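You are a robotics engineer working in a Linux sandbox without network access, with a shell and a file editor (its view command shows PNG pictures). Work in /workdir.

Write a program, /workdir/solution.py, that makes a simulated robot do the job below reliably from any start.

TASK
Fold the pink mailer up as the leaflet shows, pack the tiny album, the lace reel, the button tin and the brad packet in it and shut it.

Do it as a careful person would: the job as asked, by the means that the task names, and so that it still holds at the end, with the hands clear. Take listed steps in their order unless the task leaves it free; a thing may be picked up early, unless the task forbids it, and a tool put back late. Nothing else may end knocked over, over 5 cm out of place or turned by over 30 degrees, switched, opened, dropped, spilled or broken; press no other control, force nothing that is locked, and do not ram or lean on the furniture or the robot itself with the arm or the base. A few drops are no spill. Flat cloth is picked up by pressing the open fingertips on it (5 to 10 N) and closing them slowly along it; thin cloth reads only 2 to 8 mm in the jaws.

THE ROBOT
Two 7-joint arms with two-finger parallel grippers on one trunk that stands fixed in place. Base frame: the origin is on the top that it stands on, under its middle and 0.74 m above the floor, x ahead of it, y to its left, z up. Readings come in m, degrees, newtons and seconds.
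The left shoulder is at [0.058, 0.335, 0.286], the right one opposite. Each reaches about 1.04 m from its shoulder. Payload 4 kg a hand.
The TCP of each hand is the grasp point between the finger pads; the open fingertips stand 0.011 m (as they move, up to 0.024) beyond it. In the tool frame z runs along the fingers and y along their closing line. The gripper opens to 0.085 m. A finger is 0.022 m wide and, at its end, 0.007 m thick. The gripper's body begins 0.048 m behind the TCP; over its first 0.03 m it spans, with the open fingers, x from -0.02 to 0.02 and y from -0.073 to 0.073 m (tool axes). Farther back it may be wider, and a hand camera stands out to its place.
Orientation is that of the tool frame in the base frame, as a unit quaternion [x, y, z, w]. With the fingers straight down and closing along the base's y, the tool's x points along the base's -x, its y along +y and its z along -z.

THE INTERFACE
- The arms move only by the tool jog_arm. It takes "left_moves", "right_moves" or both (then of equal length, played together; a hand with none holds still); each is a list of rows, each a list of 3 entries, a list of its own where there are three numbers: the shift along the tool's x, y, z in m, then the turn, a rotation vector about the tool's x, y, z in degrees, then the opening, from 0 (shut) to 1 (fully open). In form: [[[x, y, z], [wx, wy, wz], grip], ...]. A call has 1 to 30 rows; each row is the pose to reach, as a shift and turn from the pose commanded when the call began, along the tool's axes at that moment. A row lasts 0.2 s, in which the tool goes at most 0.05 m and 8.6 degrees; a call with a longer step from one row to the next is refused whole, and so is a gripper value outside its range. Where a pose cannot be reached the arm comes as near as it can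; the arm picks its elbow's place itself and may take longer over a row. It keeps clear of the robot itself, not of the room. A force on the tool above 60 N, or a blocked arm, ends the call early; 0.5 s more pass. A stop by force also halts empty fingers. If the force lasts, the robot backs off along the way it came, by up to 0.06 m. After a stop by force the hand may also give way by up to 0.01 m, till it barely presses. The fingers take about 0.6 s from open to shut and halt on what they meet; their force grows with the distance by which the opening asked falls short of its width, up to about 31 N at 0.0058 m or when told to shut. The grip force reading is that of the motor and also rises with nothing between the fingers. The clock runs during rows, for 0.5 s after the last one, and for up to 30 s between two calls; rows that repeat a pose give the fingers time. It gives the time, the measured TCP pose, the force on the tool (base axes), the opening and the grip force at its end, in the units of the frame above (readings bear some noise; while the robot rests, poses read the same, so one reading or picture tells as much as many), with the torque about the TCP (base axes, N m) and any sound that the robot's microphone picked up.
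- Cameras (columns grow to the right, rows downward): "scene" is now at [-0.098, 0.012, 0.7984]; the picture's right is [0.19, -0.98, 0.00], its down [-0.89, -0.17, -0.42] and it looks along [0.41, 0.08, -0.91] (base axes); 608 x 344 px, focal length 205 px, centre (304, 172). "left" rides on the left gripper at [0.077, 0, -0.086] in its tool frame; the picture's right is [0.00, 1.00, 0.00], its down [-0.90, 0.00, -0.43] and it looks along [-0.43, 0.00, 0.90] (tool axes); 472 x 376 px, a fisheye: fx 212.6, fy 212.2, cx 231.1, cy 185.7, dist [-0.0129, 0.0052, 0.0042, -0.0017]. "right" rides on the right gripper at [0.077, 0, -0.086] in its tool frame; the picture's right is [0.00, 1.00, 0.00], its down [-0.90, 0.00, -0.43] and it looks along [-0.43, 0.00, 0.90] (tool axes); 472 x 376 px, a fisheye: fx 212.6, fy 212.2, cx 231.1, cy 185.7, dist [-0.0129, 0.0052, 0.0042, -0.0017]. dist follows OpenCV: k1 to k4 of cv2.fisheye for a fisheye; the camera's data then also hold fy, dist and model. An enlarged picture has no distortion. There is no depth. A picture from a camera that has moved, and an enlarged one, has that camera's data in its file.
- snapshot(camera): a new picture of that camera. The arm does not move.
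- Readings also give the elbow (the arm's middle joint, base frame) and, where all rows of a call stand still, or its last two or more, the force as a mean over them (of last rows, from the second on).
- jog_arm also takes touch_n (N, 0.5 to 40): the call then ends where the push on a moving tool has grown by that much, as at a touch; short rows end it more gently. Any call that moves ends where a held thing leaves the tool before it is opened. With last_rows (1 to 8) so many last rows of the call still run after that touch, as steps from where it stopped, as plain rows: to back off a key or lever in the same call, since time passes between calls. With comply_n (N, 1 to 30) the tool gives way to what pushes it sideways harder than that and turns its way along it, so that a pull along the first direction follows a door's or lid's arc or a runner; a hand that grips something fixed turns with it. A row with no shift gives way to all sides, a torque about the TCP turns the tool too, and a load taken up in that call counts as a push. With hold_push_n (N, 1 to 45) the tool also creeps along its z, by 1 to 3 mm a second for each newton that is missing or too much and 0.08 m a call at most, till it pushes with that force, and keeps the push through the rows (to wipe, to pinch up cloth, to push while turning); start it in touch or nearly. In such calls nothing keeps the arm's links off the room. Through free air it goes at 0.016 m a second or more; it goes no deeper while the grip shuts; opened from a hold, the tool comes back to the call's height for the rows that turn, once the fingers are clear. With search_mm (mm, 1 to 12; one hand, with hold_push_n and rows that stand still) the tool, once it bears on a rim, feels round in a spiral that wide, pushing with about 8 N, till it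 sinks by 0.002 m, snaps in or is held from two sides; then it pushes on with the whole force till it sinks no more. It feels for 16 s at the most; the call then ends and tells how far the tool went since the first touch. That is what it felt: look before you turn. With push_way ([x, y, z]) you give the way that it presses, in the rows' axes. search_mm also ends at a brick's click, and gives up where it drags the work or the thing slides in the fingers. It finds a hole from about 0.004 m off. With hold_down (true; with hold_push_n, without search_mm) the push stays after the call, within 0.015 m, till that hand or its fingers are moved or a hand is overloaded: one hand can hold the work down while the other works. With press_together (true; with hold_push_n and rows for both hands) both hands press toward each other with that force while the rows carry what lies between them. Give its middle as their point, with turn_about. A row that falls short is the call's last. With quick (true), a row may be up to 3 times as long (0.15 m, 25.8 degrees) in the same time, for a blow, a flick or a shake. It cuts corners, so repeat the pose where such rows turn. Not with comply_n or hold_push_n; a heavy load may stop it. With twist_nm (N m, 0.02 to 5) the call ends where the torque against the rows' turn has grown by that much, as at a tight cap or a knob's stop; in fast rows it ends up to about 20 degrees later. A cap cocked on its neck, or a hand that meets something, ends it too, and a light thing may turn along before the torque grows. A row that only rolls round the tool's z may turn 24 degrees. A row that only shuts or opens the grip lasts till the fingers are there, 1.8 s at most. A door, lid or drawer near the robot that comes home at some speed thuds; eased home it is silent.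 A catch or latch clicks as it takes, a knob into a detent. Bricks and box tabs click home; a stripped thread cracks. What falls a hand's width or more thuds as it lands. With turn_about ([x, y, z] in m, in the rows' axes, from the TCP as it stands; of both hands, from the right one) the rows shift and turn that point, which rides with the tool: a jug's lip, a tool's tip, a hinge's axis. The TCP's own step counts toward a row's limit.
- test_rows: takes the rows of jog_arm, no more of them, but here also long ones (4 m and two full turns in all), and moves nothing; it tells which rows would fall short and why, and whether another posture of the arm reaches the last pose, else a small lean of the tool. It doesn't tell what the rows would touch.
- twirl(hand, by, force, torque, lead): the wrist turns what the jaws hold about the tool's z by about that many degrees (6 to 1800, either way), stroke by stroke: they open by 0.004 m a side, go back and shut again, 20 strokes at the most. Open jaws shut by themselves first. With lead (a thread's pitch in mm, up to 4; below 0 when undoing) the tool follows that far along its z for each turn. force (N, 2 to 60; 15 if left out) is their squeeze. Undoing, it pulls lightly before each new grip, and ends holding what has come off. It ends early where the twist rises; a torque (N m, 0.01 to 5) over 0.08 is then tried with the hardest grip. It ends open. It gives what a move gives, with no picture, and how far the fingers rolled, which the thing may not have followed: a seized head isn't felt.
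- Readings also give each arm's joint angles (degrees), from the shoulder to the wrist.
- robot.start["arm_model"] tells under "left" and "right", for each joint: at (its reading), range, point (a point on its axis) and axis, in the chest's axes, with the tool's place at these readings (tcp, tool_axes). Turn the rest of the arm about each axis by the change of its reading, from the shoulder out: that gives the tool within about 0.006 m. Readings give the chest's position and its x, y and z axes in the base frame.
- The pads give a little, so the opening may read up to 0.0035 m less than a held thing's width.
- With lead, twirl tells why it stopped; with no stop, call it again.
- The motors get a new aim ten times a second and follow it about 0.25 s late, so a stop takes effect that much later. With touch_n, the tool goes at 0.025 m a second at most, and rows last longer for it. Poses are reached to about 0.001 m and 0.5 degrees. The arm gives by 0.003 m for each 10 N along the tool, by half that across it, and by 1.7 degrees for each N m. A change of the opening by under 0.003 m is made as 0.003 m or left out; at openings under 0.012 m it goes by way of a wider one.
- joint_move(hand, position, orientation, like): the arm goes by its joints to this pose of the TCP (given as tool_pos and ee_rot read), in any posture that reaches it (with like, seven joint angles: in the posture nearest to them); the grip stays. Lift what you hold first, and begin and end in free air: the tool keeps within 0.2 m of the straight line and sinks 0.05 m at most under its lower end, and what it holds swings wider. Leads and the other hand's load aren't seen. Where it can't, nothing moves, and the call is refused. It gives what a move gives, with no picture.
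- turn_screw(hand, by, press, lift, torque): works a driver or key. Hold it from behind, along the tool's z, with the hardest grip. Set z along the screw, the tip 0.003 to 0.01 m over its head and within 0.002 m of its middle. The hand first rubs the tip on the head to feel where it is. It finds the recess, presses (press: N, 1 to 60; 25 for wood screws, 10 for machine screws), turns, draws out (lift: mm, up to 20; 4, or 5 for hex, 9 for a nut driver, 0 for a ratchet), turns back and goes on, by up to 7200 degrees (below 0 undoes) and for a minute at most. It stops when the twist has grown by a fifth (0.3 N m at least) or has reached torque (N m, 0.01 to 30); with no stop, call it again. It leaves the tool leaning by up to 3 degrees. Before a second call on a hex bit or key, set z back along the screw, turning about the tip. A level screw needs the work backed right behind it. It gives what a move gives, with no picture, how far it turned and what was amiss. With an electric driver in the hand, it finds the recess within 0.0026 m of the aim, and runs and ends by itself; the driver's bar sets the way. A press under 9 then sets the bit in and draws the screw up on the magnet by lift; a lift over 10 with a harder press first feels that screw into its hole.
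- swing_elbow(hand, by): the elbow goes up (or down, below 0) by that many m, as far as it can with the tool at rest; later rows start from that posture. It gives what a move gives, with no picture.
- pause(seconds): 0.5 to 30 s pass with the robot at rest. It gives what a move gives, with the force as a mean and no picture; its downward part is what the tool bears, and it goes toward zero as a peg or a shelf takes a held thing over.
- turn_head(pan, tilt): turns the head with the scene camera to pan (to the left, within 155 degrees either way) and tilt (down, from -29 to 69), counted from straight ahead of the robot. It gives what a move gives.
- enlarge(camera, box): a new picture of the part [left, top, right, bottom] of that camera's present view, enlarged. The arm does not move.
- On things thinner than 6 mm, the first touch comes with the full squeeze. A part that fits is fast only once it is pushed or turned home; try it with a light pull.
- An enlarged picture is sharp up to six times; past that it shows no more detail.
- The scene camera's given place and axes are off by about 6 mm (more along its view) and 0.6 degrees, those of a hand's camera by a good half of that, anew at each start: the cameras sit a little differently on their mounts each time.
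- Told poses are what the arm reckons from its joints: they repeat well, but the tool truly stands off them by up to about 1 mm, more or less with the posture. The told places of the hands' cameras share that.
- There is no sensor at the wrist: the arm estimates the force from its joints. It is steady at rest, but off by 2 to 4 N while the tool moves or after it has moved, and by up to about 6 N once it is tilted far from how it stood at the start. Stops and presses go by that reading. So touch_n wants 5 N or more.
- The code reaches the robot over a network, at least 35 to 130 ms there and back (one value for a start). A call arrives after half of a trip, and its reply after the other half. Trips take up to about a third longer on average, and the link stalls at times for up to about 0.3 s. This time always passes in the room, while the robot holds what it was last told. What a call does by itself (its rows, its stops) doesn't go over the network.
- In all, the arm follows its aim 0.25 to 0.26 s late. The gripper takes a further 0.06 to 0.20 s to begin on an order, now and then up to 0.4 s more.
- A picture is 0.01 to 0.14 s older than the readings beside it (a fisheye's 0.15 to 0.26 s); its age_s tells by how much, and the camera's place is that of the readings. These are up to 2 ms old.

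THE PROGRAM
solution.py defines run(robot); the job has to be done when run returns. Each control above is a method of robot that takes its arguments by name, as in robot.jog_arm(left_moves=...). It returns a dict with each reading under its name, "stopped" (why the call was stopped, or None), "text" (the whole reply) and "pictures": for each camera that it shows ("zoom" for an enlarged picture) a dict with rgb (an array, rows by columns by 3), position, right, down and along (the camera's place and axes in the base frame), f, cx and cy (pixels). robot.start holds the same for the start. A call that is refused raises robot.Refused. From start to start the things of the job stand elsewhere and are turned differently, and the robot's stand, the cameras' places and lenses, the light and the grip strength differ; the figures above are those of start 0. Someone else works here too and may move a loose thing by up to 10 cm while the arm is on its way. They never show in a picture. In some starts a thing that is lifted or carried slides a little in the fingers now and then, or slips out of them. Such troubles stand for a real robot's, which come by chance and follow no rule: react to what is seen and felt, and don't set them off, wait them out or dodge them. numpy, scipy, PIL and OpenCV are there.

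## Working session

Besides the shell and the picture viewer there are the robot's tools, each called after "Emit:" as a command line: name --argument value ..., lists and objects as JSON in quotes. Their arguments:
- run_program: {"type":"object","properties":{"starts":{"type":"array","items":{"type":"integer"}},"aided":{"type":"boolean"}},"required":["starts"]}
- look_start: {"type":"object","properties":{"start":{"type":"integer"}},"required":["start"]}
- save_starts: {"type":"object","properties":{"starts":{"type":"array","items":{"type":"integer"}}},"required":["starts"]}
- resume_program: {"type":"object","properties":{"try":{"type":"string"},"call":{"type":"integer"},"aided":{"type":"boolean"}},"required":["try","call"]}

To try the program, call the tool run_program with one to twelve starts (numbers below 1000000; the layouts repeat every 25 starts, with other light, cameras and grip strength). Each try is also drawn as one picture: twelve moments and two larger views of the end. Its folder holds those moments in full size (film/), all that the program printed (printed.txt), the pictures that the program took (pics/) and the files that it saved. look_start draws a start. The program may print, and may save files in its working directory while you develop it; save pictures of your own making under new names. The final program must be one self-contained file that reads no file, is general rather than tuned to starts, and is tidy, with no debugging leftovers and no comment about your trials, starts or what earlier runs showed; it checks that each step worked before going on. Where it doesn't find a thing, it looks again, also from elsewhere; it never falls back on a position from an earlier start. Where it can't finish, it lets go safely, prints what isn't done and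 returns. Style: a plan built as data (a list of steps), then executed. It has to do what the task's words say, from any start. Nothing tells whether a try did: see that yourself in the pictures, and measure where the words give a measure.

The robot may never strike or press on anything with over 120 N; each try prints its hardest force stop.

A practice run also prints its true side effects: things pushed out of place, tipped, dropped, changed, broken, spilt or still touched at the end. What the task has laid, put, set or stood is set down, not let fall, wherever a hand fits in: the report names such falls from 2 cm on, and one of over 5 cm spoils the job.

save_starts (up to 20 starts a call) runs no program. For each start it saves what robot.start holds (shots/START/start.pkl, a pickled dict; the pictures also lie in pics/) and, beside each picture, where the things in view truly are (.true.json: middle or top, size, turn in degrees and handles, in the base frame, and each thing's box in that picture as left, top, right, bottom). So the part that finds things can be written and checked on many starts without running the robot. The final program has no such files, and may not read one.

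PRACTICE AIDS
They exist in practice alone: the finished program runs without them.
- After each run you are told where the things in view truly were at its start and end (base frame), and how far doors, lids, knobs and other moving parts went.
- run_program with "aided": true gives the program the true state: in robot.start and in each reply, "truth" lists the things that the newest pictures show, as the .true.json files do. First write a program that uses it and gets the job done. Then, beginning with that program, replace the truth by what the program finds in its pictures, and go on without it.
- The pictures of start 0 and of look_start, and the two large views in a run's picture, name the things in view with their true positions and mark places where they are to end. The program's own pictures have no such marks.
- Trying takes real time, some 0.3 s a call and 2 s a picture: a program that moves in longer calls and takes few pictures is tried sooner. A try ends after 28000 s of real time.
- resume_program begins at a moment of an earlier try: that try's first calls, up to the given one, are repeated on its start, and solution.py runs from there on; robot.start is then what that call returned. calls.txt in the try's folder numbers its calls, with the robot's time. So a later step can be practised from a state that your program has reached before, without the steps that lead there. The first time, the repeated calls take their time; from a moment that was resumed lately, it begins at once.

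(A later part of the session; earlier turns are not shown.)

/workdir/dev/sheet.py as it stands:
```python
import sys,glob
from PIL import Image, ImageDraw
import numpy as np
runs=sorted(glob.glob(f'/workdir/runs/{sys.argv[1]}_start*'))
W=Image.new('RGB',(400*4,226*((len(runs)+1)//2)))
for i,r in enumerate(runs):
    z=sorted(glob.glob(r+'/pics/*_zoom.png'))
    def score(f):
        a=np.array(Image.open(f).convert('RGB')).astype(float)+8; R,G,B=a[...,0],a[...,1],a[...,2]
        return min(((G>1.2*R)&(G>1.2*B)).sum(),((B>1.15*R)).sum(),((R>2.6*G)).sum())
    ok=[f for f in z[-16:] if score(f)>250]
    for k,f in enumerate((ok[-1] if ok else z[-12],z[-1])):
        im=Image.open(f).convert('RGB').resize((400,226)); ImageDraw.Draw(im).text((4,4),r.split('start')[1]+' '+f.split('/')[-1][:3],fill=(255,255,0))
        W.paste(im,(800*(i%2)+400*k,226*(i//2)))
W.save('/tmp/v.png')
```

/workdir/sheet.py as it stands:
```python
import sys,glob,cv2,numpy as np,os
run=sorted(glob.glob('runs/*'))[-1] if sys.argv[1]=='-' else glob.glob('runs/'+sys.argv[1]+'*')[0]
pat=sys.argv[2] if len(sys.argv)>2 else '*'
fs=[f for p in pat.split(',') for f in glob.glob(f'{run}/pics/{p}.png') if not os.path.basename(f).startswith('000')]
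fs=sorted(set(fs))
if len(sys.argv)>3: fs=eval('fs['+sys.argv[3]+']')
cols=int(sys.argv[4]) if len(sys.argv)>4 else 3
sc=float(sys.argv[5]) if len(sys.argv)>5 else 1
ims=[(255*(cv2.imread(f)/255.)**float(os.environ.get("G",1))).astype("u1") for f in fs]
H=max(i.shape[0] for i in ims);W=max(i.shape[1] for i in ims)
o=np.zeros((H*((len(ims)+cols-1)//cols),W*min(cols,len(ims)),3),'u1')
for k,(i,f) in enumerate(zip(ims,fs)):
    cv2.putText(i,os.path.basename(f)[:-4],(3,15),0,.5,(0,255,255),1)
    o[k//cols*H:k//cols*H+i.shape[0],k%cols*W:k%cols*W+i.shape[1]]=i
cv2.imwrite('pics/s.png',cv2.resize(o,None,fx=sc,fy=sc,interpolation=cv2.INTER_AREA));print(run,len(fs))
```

View /tmp/v.png

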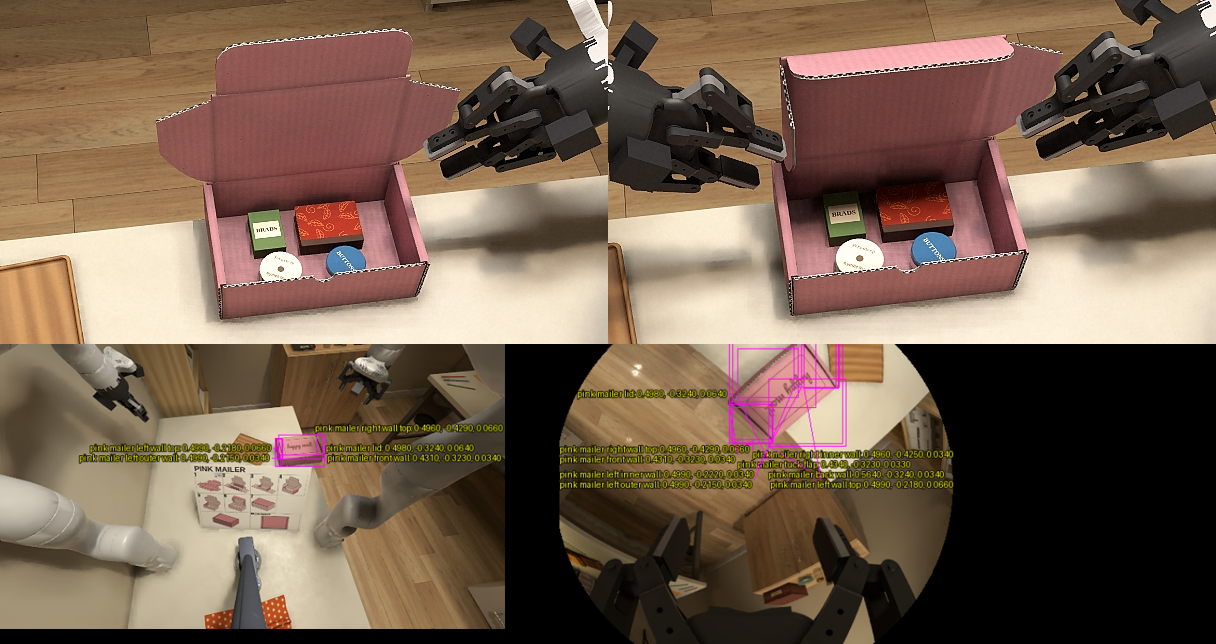

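Emit:
run_program --starts '[313,314,315,316,317,320]'

```text
start 313: the program ran to its end; ended at 931 s after 391 calls; force stops 0; side effects: none; picture: runs/121_start313/film.png
truly, at the start (base frame, m): pink mailer middle [0.298, -0.162, 0.002], turned 100.0 degrees; tiny album middle [0.271, 0.174, 0.014], turned 132.0 degrees; pink mailer inside top [0.294, -0.163, 0.003], turned 100.0 degrees; lace reel middle [0.218, 0.24, 0.014], turned 129.0 degrees; button tin middle [0.349, 0.236, 0.014], turned 121.0 degrees; brad packet middle [0.298, 0.3, 0.013], turned 125.0 degrees; pink mailer front wall middle [0.395, -0.144, 0.002], turned to 0.0 degrees (shut 90.0, open 0.0); pink mailer right front ear middle [0.37, -0.012, 0.002], turned to -0.0 degrees (shut 90.0, open 0.0); pink mailer right outer wall middle [0.273, -0.024, 0.002], turned to 0.0 degrees (shut 90.0, open 0.0); wooden goods platter middle [0.285, 0.236, 0.005], turned 129.0 degrees; pink mailer left front ear middle [0.419, -0.277, 0.002], turned to -0.0 degrees (shut 90.0, open 0.0); pink mailer right wall top middle [0.266, 0.012, 0.002], turned to 0.0 degrees (shut 90.0, open 0.0); pink mailer right inner wall middle [0.26, 0.046, 0.002], turned to 0.0 degrees (shut 90.0, open 0.0); pink mailer left outer wall middle [0.324, -0.301, 0.002], turned to 0.0 degrees (shut 90.0, open 0.0); pink mailer back wall middle [0.201, -0.18, 0.002], turned to -0.0 degrees (shut 90.0, open 0.0); pink mailer right back ear middle [0.178, -0.047, 0.002], turned to 0.0 degrees (shut 90.0, open 0.0)
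truly, at the end (base frame, m): pink mailer middle [0.42, 0.015, 0.002], turned -82.0 degrees; tiny album middle [0.453, -0.01, 0.013], turned -172.0 degrees; pink mailer inside top [0.423, 0.016, 0.003], turned -82.0 degrees; lace reel middle [0.39, 0.049, 0.013], turned 107.0 degrees; button tin middle [0.398, -0.021, 0.013], turned 100.0 degrees; brad packet middle [0.442, 0.062, 0.012], turned 98.0 degrees; pink mailer left wall top middle [0.405, 0.119, 0.067], turned to 88.8 degrees (shut 90.0, open 0.0)
truly, parts that move: pink mailer front wall turns from 90 (shut) to 0 (open) degrees: 0 at the start, 0 to 159 on the way, 89.2 at the end; pink mailer right front ear turns from 90 (shut) to 0 (open) degrees: -0 at the start, -71.2 to 151.6 on the way, 89.6 at the end; pink mailer right outer wall turns from 90 (shut) to 0 (open) degrees: 0 at the start, -0.1 to 90.4 on the way, 89.6 at the end; pink mailer left front ear turns from 90 (shut) to 0 (open) degrees: -0 at the start, -71.2 to 149.5 on the way, 89.6 at the end; pink mailer right wall top turns from 90 (shut) to 0 (open) degrees: 0 at the start, -0.4 to 94.6 on the way, 92.9 at the end; pink mailer right inner wall turns from 90 (shut) to 0 (open) degrees: 0 at the start, 0 to 126.5 on the way, 86.5 at the end; pink mailer left outer wall turns from 90 (shut) to 0 (open) degrees: 0 at the start, -0.1 to 90.4 on the way, 89.6 at the end; pink mailer back wall turns from 90 (shut) to 0 (open) degrees: -0 at the start, -0 to 147.3 on the way, 91.1 at the end
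The mailer is folded, packed and shut.

start 314: the program ran to its end; ended at 1052 s after 452 calls; force stops 2, the hardest at 62 N; side effects: none; picture: runs/121_start314/film.png
truly, at the start (base frame, m): pink mailer middle [0.213, -0.074, 0.002], turned 62.0 degrees; tiny album middle [0.309, 0.325, 0.014], turned 72.0 degrees; pink mailer inside top [0.209, -0.072, 0.003], turned 62.0 degrees; lace reel middle [0.339, 0.404, 0.014], turned 69.0 degrees; button tin middle [0.402, 0.289, 0.014], turned 61.0 degrees; brad packet middle [0.432, 0.366, 0.013], turned 65.0 degrees; pink mailer right front ear middle [0.362, 0.0, 0.002], turned to -0.0 degrees (shut 90.0, open 0.0); pink mailer right outer wall middle [0.279, 0.051, 0.002], turned to 0.0 degrees (shut 90.0, open 0.0); pink mailer right wall top middle [0.295, 0.082, 0.002], turned to 0.0 degrees (shut 90.0, open 0.0); wooden goods platter middle [0.37, 0.344, 0.005], turned 69.0 degrees; pink mailer right inner wall middle [0.312, 0.114, 0.002], turned to 0.0 degrees (shut 90.0, open 0.0); pink mailer front wall middle [0.3, -0.12, 0.002], turned to 0.0 degrees (shut 90.0, open 0.0); pink mailer right back ear middle [0.189, 0.091, 0.002], turned to 0.0 degrees (shut 90.0, open 0.0); pink mailer back wall middle [0.125, -0.028, 0.002], turned to -0.0 degrees (shut 90.0, open 0.0); pink mailer left front ear middle [0.237, -0.239, 0.002], turned to -0.0 degrees (shut 90.0, open 0.0); album binding leaflet middle [0.489, 0.996, 0.233], turned 45.0 degrees
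truly, at the end (base frame, m): pink mailer middle [0.452, 0.094, 0.002], turned -96.0 degrees; tiny album middle [0.481, 0.065, 0.013], turned 175.0 degrees; pink mailer inside top [0.456, 0.094, 0.003], turned -96.0 degrees; lace reel middle [0.429, 0.133, 0.013], turned 141.0 degrees; button tin middle [0.424, 0.061, 0.013], turned 28.0 degrees; brad packet middle [0.486, 0.135, 0.012], turned -96.0 degrees; pink mailer left wall top middle [0.462, 0.199, 0.066], turned to 92.3 degrees (shut 90.0, open 0.0); wooden goods platter middle [0.377, 0.344, 0.005], turned 72.0 degrees; pink mailer left outer wall middle [0.462, 0.202, 0.034], turned to 89.6 degrees (shut 90.0, open 0.0); pink mailer left lid wing middle [0.461, 0.189, 0.04], turned to 93.2 degrees (shut 90.0, open 0.0); pink mailer left inner wall middle [0.462, 0.195, 0.034], turned to 87.1 degrees (shut 90.0, open 0.0)
truly, parts that move: pink mailer right front ear turns from 90 (shut) to 0 (open) degrees: -0 at the start, -72.5 to 153.5 on the way, 89.6 at the end; pink mailer right outer wall turns from 90 (shut) to 0 (open) degrees: 0 at the start, -0.1 to 90.5 on the way, 89.6 at the end; pink mailer right wall top turns from 90 (shut) to 0 (open) degrees: 0 at the start, -0.2 to 94.4 on the way, 93.1 at the end; pink mailer right inner wall turns from 90 (shut) to 0 (open) degrees: 0 at the start, 0 to 125.7 on the way, 86.3 at the end; pink mailer front wall turns from 90 (shut) to 0 (open) degrees: 0 at the start, 0 to 159.4 on the way, 89.2 at the end; pink mailer right back ear turns from 90 (shut) to 0 (open) degrees: 0 at the start, -45.7 to 150.7 on the way, 89.6 at the end; pink mailer back wall turns from 90 (shut) to 0 (open) degrees: -0 at the start, -0.4 to 152.3 on the way, 91.1 at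 the end; pink mailer left front ear turns from 90 (shut) to 0 (open) degrees: -0 at the start, -72.5 to 153.6 on the way, 89.6 at the end
The mailer is folded, packed and shut.

start 315: the program ran to its end; ended at 930 s after 405 calls; force stops 0; side effects: none; picture: runs/121_start315/film.png
truly, at the start (base frame, m): pink mailer middle [0.322, -0.129, 0.002], turned 98.0 degrees; tiny album middle [0.349, 0.257, 0.014], turned 23.0 degrees; pink mailer inside top [0.319, -0.129, 0.003], turned 98.0 degrees; lace reel middle [0.429, 0.287, 0.014], turned 20.0 degrees; button tin middle [0.384, 0.163, 0.014], turned 12.0 degrees; brad packet middle [0.461, 0.192, 0.013], turned 16.0 degrees; pink mailer front wall middle [0.42, -0.115, 0.002], turned to 0.0 degrees (shut 90.0, open 0.0); pink mailer right front ear middle [0.401, 0.019, 0.002], turned to -0.0 degrees (shut 90.0, open 0.0); pink mailer right outer wall middle [0.303, 0.011, 0.002], turned to 0.0 degrees (shut 90.0, open 0.0); pink mailer right wall top middle [0.298, 0.047, 0.002], turned to 0.0 degrees (shut 90.0, open 0.0); pink mailer back wall middle [0.224, -0.142, 0.002], turned to -0.0 degrees (shut 90.0, open 0.0); wooden goods platter middle [0.404, 0.224, 0.005], turned 20.0 degrees; pink mailer right back ear middle [0.207, -0.008, 0.002], turned to 0.0 degrees (shut 90.0, open 0.0); pink mailer left front ear middle [0.438, -0.249, 0.002], turned to -0.0 degrees (shut 90.0, open 0.0); pink mailer right inner wall middle [0.293, 0.082, 0.002], turned to 0.0 degrees (shut 90.0, open 0.0); pink mailer left outer wall middle [0.342, -0.268, 0.002], turned to 0.0 degrees (shut 90.0, open 0.0)
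truly, at the end (base frame, m): pink mailer middle [0.468, -0.305, 0.002], turned -111.0 degrees; pink mailer right wall top middle [0.431, -0.403, 0.066], turned to 91.9 degrees (shut 90.0, open 0.0); pink mailer lid middle [0.469, -0.305, 0.064], turned to 90.8 degrees (shut 90.0, open 0.0); pink mailer right lid wing middle [0.434, -0.394, 0.04], turned to 93.6 degrees (shut 90.0, open 0.0); pink mailer right outer wall middle [0.43, -0.406, 0.034], turned to 89.6 degrees (shut 90.0, open 0.0); pink mailer right inner wall middle [0.433, -0.4, 0.034], turned to 87.4 degrees (shut 90.0, open 0.0); pink mailer back wall middle [0.53, -0.328, 0.034], turned to 91.2 degrees (shut 90.0, open 0.0); pink mailer front wall middle [0.406, -0.281, 0.034], turned to 89.2 degrees (shut 90.0, open 0.0); pink mailer tuck flap middle [0.409, -0.282, 0.033], turned to 88.8 degrees (shut 90.0, open 0.0); wooden goods platter middle [0.408, 0.221, 0.005], turned 20.0 degrees; pink mailer left wall top middle [0.506, -0.206, 0.067], turned to 88.2 degrees (shut 90.0, open 0.0); pink mailer left lid wing middle [0.502, -0.215, 0.04], turned to 91.9 degrees (shut 90.0, open 0.0); pink mailer left inner wall middle [0.504, -0.21, 0.035], turned to 91.1 degrees (shut 90.0, open 0.0); pink mailer left outer wall middle [0.507, -0.203, 0.034], turned to 89.6 degrees (shut 90.0, open 0.0)
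truly, parts that move: pink mailer front wall turns from 90 (shut) to 0 (open) degrees: 0 at the start, 0 to 160.1 on the way, 89.2 at the end; pink mailer right front ear turns from 90 (shut) to 0 (open) degrees: -0 at the start, -74.5 to 154.5 on the way, 89.6 at the end; pink mailer right outer wall turns from 90 (shut) to 0 (open) degrees: 0 at the start, -0.1 to 90.5 on the way, 89.6 at the end; pink mailer right wall top turns from 90 (shut) to 0 (open) degrees: 0 at the start, -0.5 to 94.4 on the way, 91.9 at the end; pink mailer back wall turns from 90 (shut) to 0 (open) degrees: -0 at the start, -0 to 147.4 on the way, 91.2 at the end; pink mailer right back ear turns from 90 (shut) to 0 (open) degrees: 0 at the start, -27.8 to 149.3 on the way, 89.6 at the end; pink mailer left front ear turns from 90 (shut) to 0 (open) degrees: -0 at the start, -74.5 to 149.5 on the way, 89.6 at the end; pink mailer right inner wall turns from 90 (shut) to 0 (open) degrees: 0 at the start, 0 to 126.6 on the way, 87.4 at the end
fold the right wing in: the hold on the mailer did not take
The mailer is folded, packed and shut.

start 316: the program ran to its end; ended at 1032 s after 450 calls; force stops 0; side effects: none; picture: runs/121_start316/film.png
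truly, at the start (base frame, m): pink mailer middle [0.317, -0.195, 0.002], turned 88.0 degrees; tiny album middle [0.183, 0.199, 0.014], turned 22.0 degrees; pink mailer inside top [0.313, -0.195, 0.003], turned 88.0 degrees; lace reel middle [0.263, 0.227, 0.014], turned 19.0 degrees; button tin middle [0.216, 0.104, 0.014], turned 11.0 degrees; brad packet middle [0.293, 0.131, 0.013], turned 15.0 degrees; pink mailer front wall middle [0.415, -0.197, 0.002], turned to 0.0 degrees (shut 90.0, open 0.0); pink mailer right front ear middle [0.418, -0.063, 0.002], turned to -0.0 degrees (shut 90.0, open 0.0); pink mailer right outer wall middle [0.32, -0.054, 0.002], turned to 0.0 degrees (shut 90.0, open 0.0); pink mailer right wall top middle [0.321, -0.018, 0.002], turned to 0.0 degrees (shut 90.0, open 0.0); pink mailer right inner wall middle [0.322, 0.017, 0.002], turned to 0.0 degrees (shut 90.0, open 0.0); pink mailer left front ear middle [0.411, -0.332, 0.002], turned to -0.0 degrees (shut 90.0, open 0.0); pink mailer back wall middle [0.217, -0.192, 0.002], turned to -0.0 degrees (shut 90.0, open 0.0); pink mailer right back ear middle [0.222, -0.057, 0.002], turned to 0.0 degrees (shut 90.0, open 0.0); pink mailer left outer wall middle [0.313, -0.336, 0.002], turned to 0.0 degrees (shut 90.0, open 0.0); pink mailer left wall top middle [0.312, -0.372, 0.002], turned to 0.0 degrees (shut 90.0, open 0.0)
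truly, at the end (base frame, m): pink mailer middle [0.37, -0.263, 0.002], turned -130.0 degrees; pink mailer right wall top middle [0.302, -0.344, 0.066], turned to 91.7 degrees (shut 90.0, open 0.0); pink mailer lid middle [0.37, -0.264, 0.064], turned to 90.8 degrees (shut 90.0, open 0.0); pink mailer back wall middle [0.42, -0.306, 0.034], turned to 91.1 degrees (shut 90.0, open 0.0); pink mailer right lid wing middle [0.308, -0.335, 0.04], turned to 95.8 degrees (shut 90.0, open 0.0); pink mailer right inner wall middle [0.304, -0.341, 0.034], turned to 87.6 degrees (shut 90.0, open 0.0); pink mailer right outer wall middle [0.299, -0.346, 0.034], turned to 89.6 degrees (shut 90.0, open 0.0); pink mailer left wall top middle [0.438, -0.183, 0.066], turned to 91.6 degrees (shut 90.0, open 0.0); pink mailer left lid wing middle [0.432, -0.19, 0.04], turned to 91.8 degrees (shut 90.0, open 0.0); pink mailer tuck flap middle [0.321, -0.222, 0.033], turned to 88.8 degrees (shut 90.0, open 0.0); pink mailer front wall middle [0.319, -0.22, 0.034], turned to 89.2 degrees (shut 90.0, open 0.0); pink mailer left inner wall middle [0.435, -0.186, 0.034], turned to 87.8 degrees (shut 90.0, open 0.0); pink mailer left outer wall middle [0.44, -0.181, 0.034], turned to 89.6 degrees (shut 90.0, open 0.0)
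truly, parts that move: pink mailer front wall turns from 90 (shut) to 0 (open) degrees: 0 at the start, 0 to 160.2 on the way, 89.2 at the end; pink mailer right front ear turns from 90 (shut) to 0 (open) degrees: -0 at the start, -74.9 to 151.4 on the way, 89.6 at the end; pink mailer right outer wall turns from 90 (shut) to 0 (open) degrees: 0 at the start, -0.1 to 90.4 on the way, 89.6 at the end; pink mailer right wall top turns from 90 (shut) to 0 (open) degrees: 0 at the start, -0.4 to 94.5 on the way, 91.7 at the end; pink mailer right inner wall turns from 90 (shut) to 0 (open) degrees: 0 at the start, 0 to 126.4 on the way, 87.6 at the end; pink mailer left front ear turns from 90 (shut) to 0 (open) degrees: -0 at the start, -74.9 to 151.3 on the way, 89.6 at the end; pink mailer back wall turns from 90 (shut) to 0 (open) degrees: -0 at the start, -0.4 to 146.7 on the way, 91.1 at the end; pink mailer right back ear turns from 90 (shut) to 0 (open) degrees: 0 at the start, -25.6 to 150.7 on the way, 89.6 at the end
pack the lace reel: the lace reel is not in the fingers
The mailer is folded, packed and shut.

start 317: the program ran to its end; ended at 1035 s after 433 calls; force stops 0; side effects: none; picture: runs/121_start317/film.png
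truly, at the start (base frame, m): pink mailer middle [0.257, -0.251, 0.002], turned 97.0 degrees; tiny album middle [0.097, 0.117, 0.014], turned 82.0 degrees; pink mailer inside top [0.253, -0.251, 0.003], turned 97.0 degrees; lace reel middle [0.114, 0.201, 0.014], turned 79.0 degrees; button tin middle [0.195, 0.098, 0.014], turned 71.0 degrees; brad packet middle [0.211, 0.179, 0.013], turned 75.0 degrees; pink mailer front wall middle [0.355, -0.239, 0.002], turned to 0.0 degrees (shut 90.0, open 0.0); pink mailer left front ear middle [0.371, -0.373, 0.002], turned to -0.0 degrees (shut 90.0, open 0.0); pink mailer right front ear middle [0.338, -0.105, 0.002], turned to -0.0 degrees (shut 90.0, open 0.0); pink mailer left outer wall middle [0.275, -0.391, 0.002], turned to 0.0 degrees (shut 90.0, open 0.0); pink mailer left wall top middle [0.279, -0.426, 0.002], turned to 0.0 degrees (shut 90.0, open 0.0); pink mailer left inner wall middle [0.284, -0.461, 0.002], turned to 0.0 degrees (shut 90.0, open 0.0); pink mailer right outer wall middle [0.24, -0.111, 0.002], turned to 0.0 degrees (shut 90.0, open 0.0); wooden goods platter middle [0.154, 0.147, 0.005], turned 79.0 degrees; pink mailer right wall top middle [0.236, -0.075, 0.002], turned to 0.0 degrees (shut 90.0, open 0.0); pink mailer right inner wall middle [0.231, -0.04, 0.002], turned to 0.0 degrees (shut 90.0, open 0.0)
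truly, at the end (base frame, m): pink mailer middle [0.371, 0.119, 0.002], turned -81.0 degrees; tiny album middle [0.405, 0.096, 0.013], turned -171.0 degrees; pink mailer inside top [0.375, 0.119, 0.003], turned -81.0 degrees; lace reel middle [0.34, 0.151, 0.013], turned 14.0 degrees; button tin middle [0.352, 0.081, 0.013], turned 96.0 degrees; brad packet middle [0.395, 0.166, 0.012], turned 99.0 degrees; pink mailer left wall top middle [0.354, 0.222, 0.067], turned to 90.4 degrees (shut 90.0, open 0.0); pink mailer left back ear middle [0.39, 0.228, 0.032], turned to 89.6 degrees (shut 90.0, open 0.0); pink mailer left outer wall middle [0.354, 0.226, 0.034], turned to 89.6 degrees (shut 90.0, open 0.0); pink mailer left lid wing middle [0.356, 0.213, 0.04], turned to 93.1 degrees (shut 90.0, open 0.0); pink mailer left inner wall middle [0.355, 0.219, 0.034], turned to 89.0 degrees (shut 90.0, open 0.0); pink mailer left front ear middle [0.318, 0.216, 0.033], turned to 89.6 degrees (shut 90.0, open 0.0)
truly, parts that move: pink mailer front wall turns from 90 (shut) to 0 (open) degrees: 0 at the start, 0 to 160.3 on the way, 89.3 at the end; pink mailer left front ear turns from 90 (shut) to 0 (open) degrees: -0 at the start, -75.4 to 150 on the way, 89.6 at the end; pink mailer right front ear turns from 90 (shut) to 0 (open) degrees: -0 at the start, -75.4 to 153.5 on the way, 89.6 at the end; pink mailer left outer wall turns from 90 (shut) to 0 (open) degrees: 0 at the start, -0.1 to 90.4 on the way, 89.6 at the end; pink mailer left wall top turns from 90 (shut) to 0 (open) degrees: 0 at the start, -0.1 to 92.8 on the way, 90.4 at the end; pink mailer left inner wall turns from 90 (shut) to 0 (open) degrees: 0 at the start, 0 to 125 on the way, 89 at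 the end; pink mailer right outer wall turns from 90 (shut) to 0 (open) degrees: 0 at the start, -0.1 to 90.4 on the way, 89.6 at the end; pink mailer right wall top turns from 90 (shut) to 0 (open) degrees: 0 at the start, -0.4 to 92.4 on the way, 90.9 at the end
The mailer is folded, packed and shut.

start 320: the program ran to its end; ended at 929 s after 402 calls; force stops 0; side effects: none; picture: runs/121_start320/film.png
truly, at the start (base frame, m): pink mailer middle [0.36, -0.261, 0.002], turned 118.0 degrees; tiny album middle [0.319, 0.209, 0.014], turned -99.0 degrees; pink mailer inside top [0.357, -0.263, 0.003], turned 118.0 degrees; lace reel middle [0.302, 0.126, 0.014], turned -102.0 degrees; button tin middle [0.221, 0.229, 0.014], turned -110.0 degrees; brad packet middle [0.205, 0.149, 0.013], turned -106.0 degrees; pink mailer front wall middle [0.448, -0.214, 0.002], turned to 0.0 degrees (shut 90.0, open 0.0); pink mailer right front ear middle [0.383, -0.096, 0.002], turned to -0.0 degrees (shut 90.0, open 0.0); pink mailer right outer wall middle [0.294, -0.136, 0.002], turned to 0.0 degrees (shut 90.0, open 0.0); pink mailer right wall top middle [0.277, -0.105, 0.002], turned to 0.0 degrees (shut 90.0, open 0.0); pink mailer right inner wall middle [0.261, -0.073, 0.002], turned to 0.0 degrees (shut 90.0, open 0.0); pink mailer left front ear middle [0.51, -0.334, 0.002], turned to -0.0 degrees (shut 90.0, open 0.0); pink mailer back wall middle [0.273, -0.307, 0.002], turned to -0.0 degrees (shut 90.0, open 0.0); pink mailer right back ear middle [0.211, -0.187, 0.002], turned to 0.0 degrees (shut 90.0, open 0.0); pink mailer left outer wall middle [0.427, -0.385, 0.002], turned to 0.0 degrees (shut 90.0, open 0.0); wooden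 goods platter middle [0.262, 0.18, 0.005], turned -102.0 degrees
truly, at the end (base frame, m): pink mailer middle [0.413, -0.081, 0.002], turned -90.0 degrees; pink mailer right wall top middle [0.413, -0.186, 0.066], turned to 92.5 degrees (shut 90.0, open 0.0); pink mailer right outer wall middle [0.413, -0.19, 0.034], turned to 89.6 degrees (shut 90.0, open 0.0); pink mailer right lid wing middle [0.412, -0.177, 0.04], turned to 92.9 degrees (shut 90.0, open 0.0); pink mailer right inner wall middle [0.413, -0.183, 0.034], turned to 86.9 degrees (shut 90.0, open 0.0)
truly, parts that move: pink mailer front wall turns from 90 (shut) to 0 (open) degrees: 0 at the start, 0 to 159.9 on the way, 89.2 at the end; pink mailer right front ear turns from 90 (shut) to 0 (open) degrees: -0 at the start, -74 to 152.9 on the way, 89.6 at the end; pink mailer right outer wall turns from 90 (shut) to 0 (open) degrees: 0 at the start, -0.1 to 90.4 on the way, 89.6 at the end; pink mailer right wall top turns from 90 (shut) to 0 (open) degrees: 0 at the start, -0.5 to 94.5 on the way, 92.5 at the end; pink mailer right inner wall turns from 90 (shut) to 0 (open) degrees: 0 at the start, 0 to 126 on the way, 86.9 at the end; pink mailer left front ear turns from 90 (shut) to 0 (open) degrees: -0 at the start, -74 to 151.1 on the way, 89.6 at the end; pink mailer back wall turns from 90 (shut) to 0 (open) degrees: -0 at the start, -0.5 to 147.8 on the way, 91.1 at the end; pink mailer right back ear turns from 90 (shut) to 0 (open) degrees: 0 at the start, -27.8 to 149.2 on the way, 89.6 at the end
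pack the tiny album: the tiny album is not in the fingers
The mailer is folded, packed and shut.
```

```bash
cd /workdir && sed -i 's/z\[-12\]/z[-5]/' dev/sheet.py && python3 dev/sheet.py 121; cp solution.py /tmp/solution_run121.py
```

```text
(no output)
```

View /tmp/v.png

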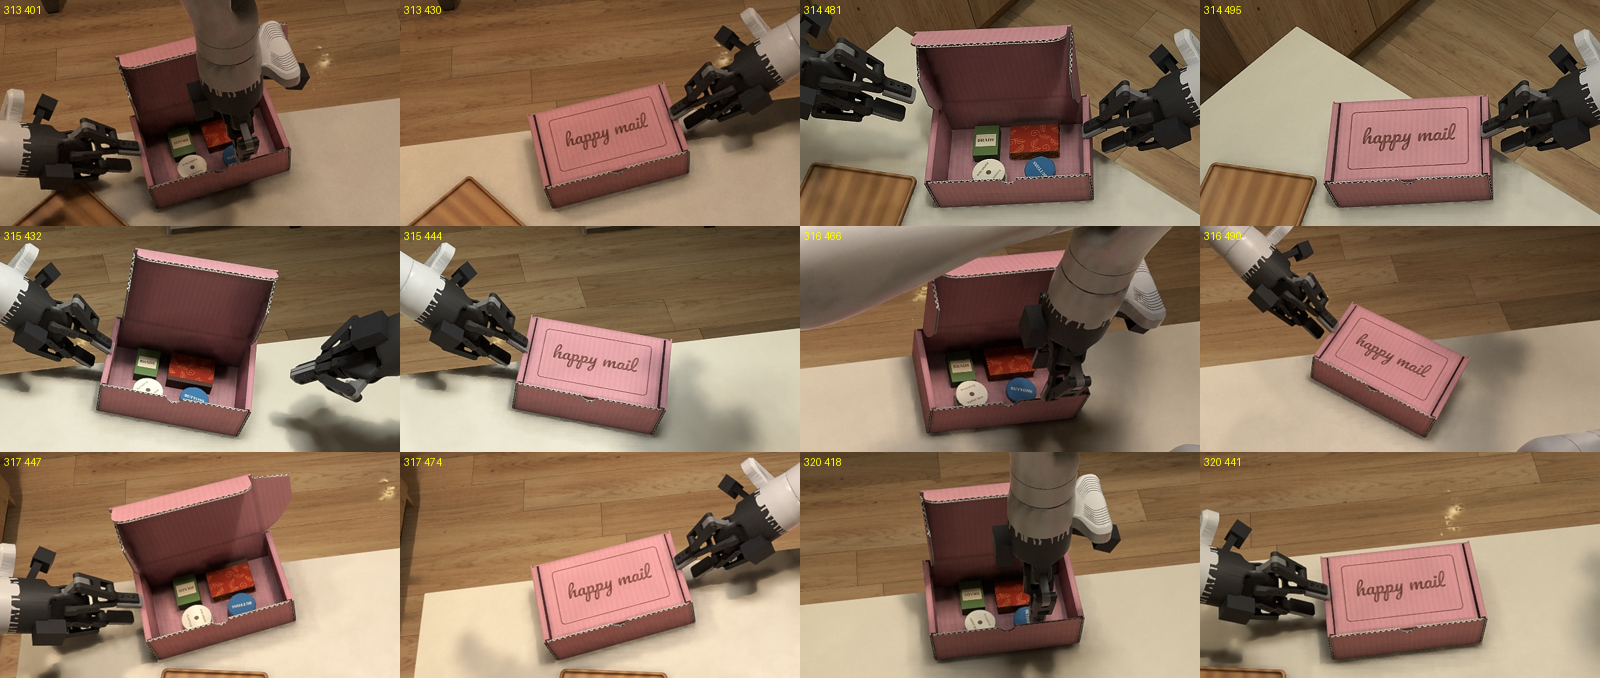

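```bash
cd /workdir && for r in 112_start289 111_start264 107_start289 104_start261 088_start111; do echo "== $r"; grep -n -B2 -i "limit\|force" runs/$r/printed.txt | cut -c1-200 | head -14; done; sed -n 5,27p dev/aid.py | cut -c1-200
```

```text
== 112_start289
22-   REFUSED joint_move it found no way there; nothing moved
23-   REFUSED joint_move it found no way there; nothing moved
24:   stopped 280 jog_arm stopped in row 5 (left hand): the force on the tool changed by as much as was asked; the commanded pose now lies on the row's line, as far along as the tool got
== 111_start264
22-   REFUSED joint_move it found no way there; nothing moved
23-   REFUSED joint_move it found no way there; nothing moved
24:   stopped 281 jog_arm stopped in row 5 (left hand): the force on the tool changed by as much as was asked; the commanded pose now lies on the row's line, as far along as the tool got
== 107_start289
20-#246 t=612 DRAG r166 to [446, 91, -95] miss 1
21-   heard 277 click, click
22:   stopped 279 jog_arm stopped in row 16 (right hand): the force on the tool passed its limit at 61 N (the readings are from after the stop); the commanded pose is now the measured on
--
24-   REFUSED joint_move it found no way there; nothing moved
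25-   REFUSED joint_move it found no way there; nothing moved
26:   stopped 299 jog_arm stopped in row 5 (left hand): the force on the tool changed by as much as was asked; the commanded pose now lies on the row's line, as far along as the tool got
== 104_start261
20-#240 t=619 DRAG r166 to [448, 89, -95] miss 1
21-   heard 272 click, click
22:   stopped 274 jog_arm stopped in row 13 (right hand): the force on the tool passed its limit at 60 N (the readings are from after the stop); the commanded pose is now the measured on
23-#240 t=687 rrsi R39 w0 -> 87 moved [9, -4, -1] lwt=92 liw=87 riw=86
24:   stopped 292 jog_arm stopped in row 5 (left hand): the force on the tool changed by as much as was asked; the commanded pose now lies on the row's line, as far along as the tool got
--
26-#298 t=750 pack the lace reel True [-0.   0.2] -89
27-#317 t=788 pack the button tin True [-0.7  0.7] -36
28:   stopped 350 jog_arm stopped in row 5 (left hand): the force on the tool changed by as much as was asked; the commanded pose now lies on the row's line, as far along as the tool got
== 088_start111
24-   heard 265 click, click
25-#235 t=670 rrsi R39 w0 -> 86 moved [5, 3, 0] lwt=92 liw=87 riw=86
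26:   stopped 287 jog_arm stopped in row 5 (left hand): the force on the tool changed by as much as was asked; the commanded pose now lies on the row's line, as far along as the tool got
27-#271 t=708 pack the tiny album True [ 0.3 -2.1] 0
28-#293 t=732 pack the lace reel True [-0.6  0.5] -32
29:   stopped 326 jog_arm stopped in row 5 (left hand): the force on the tool changed by as much as was asked; the commanded pose now lies on the row's line, as far along as the tool got
_T = {}; _FRESH = []; _N = [0]; _LOG = []
_call = Hands.call
def _c(self, name, **a):
    _N[0] += 1
    try: r = _call(self, name, **a)
    except self.robot.Refused as x:
        _N[0] -= 1; print('   REFUSED', name, str(x)[:200]); raise
    if r.get('truth') and r.get('pictures') and name in ('snapshot', 'enlarge'):
        _FRESH[:] = []
        for t in r['truth']:
            n = t['name'].replace('pink mailer ', '').replace('lid wing', 'wing').replace('tuck flap', 'tuck'); _T[n] = t; _FRESH.append(n)
    if r.get('heard'): print('   heard', _N[0], str(r['heard'])[:50])
    if VERB and name == 'jog_arm':
        for h in HANDS:
            if h + '_moves' in a and (len(a[h + '_moves']) <= 2 or 'hold_push_n' in a) and norm(np.array(r[h + '_ft_force'])) > 12: print('        F', _N[0], np.round(r[h + '_ft_force']).tolist(), 'z 
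    if name == 'joint_move':
        h = a['hand']; d = norm(self.measured(h).p - 1000 * np.array(a['position'])); F = norm(np.array(r[h + '_ft_force']))
        if d > 4 or F > 12: print('   flight', _N[0], h, 'miss %.0f force %.0f' % (d, F))
    if r.get('stopped') and 'left the tool' not in r['stopped']: print('   stopped', _N[0], name, r['stopped'][:160])
    for k in r:
        if 'out of reach' in k: print('   reach', _N[0], k[:120], str(r[k])[:160])
    return r
Hands.call = _c
```

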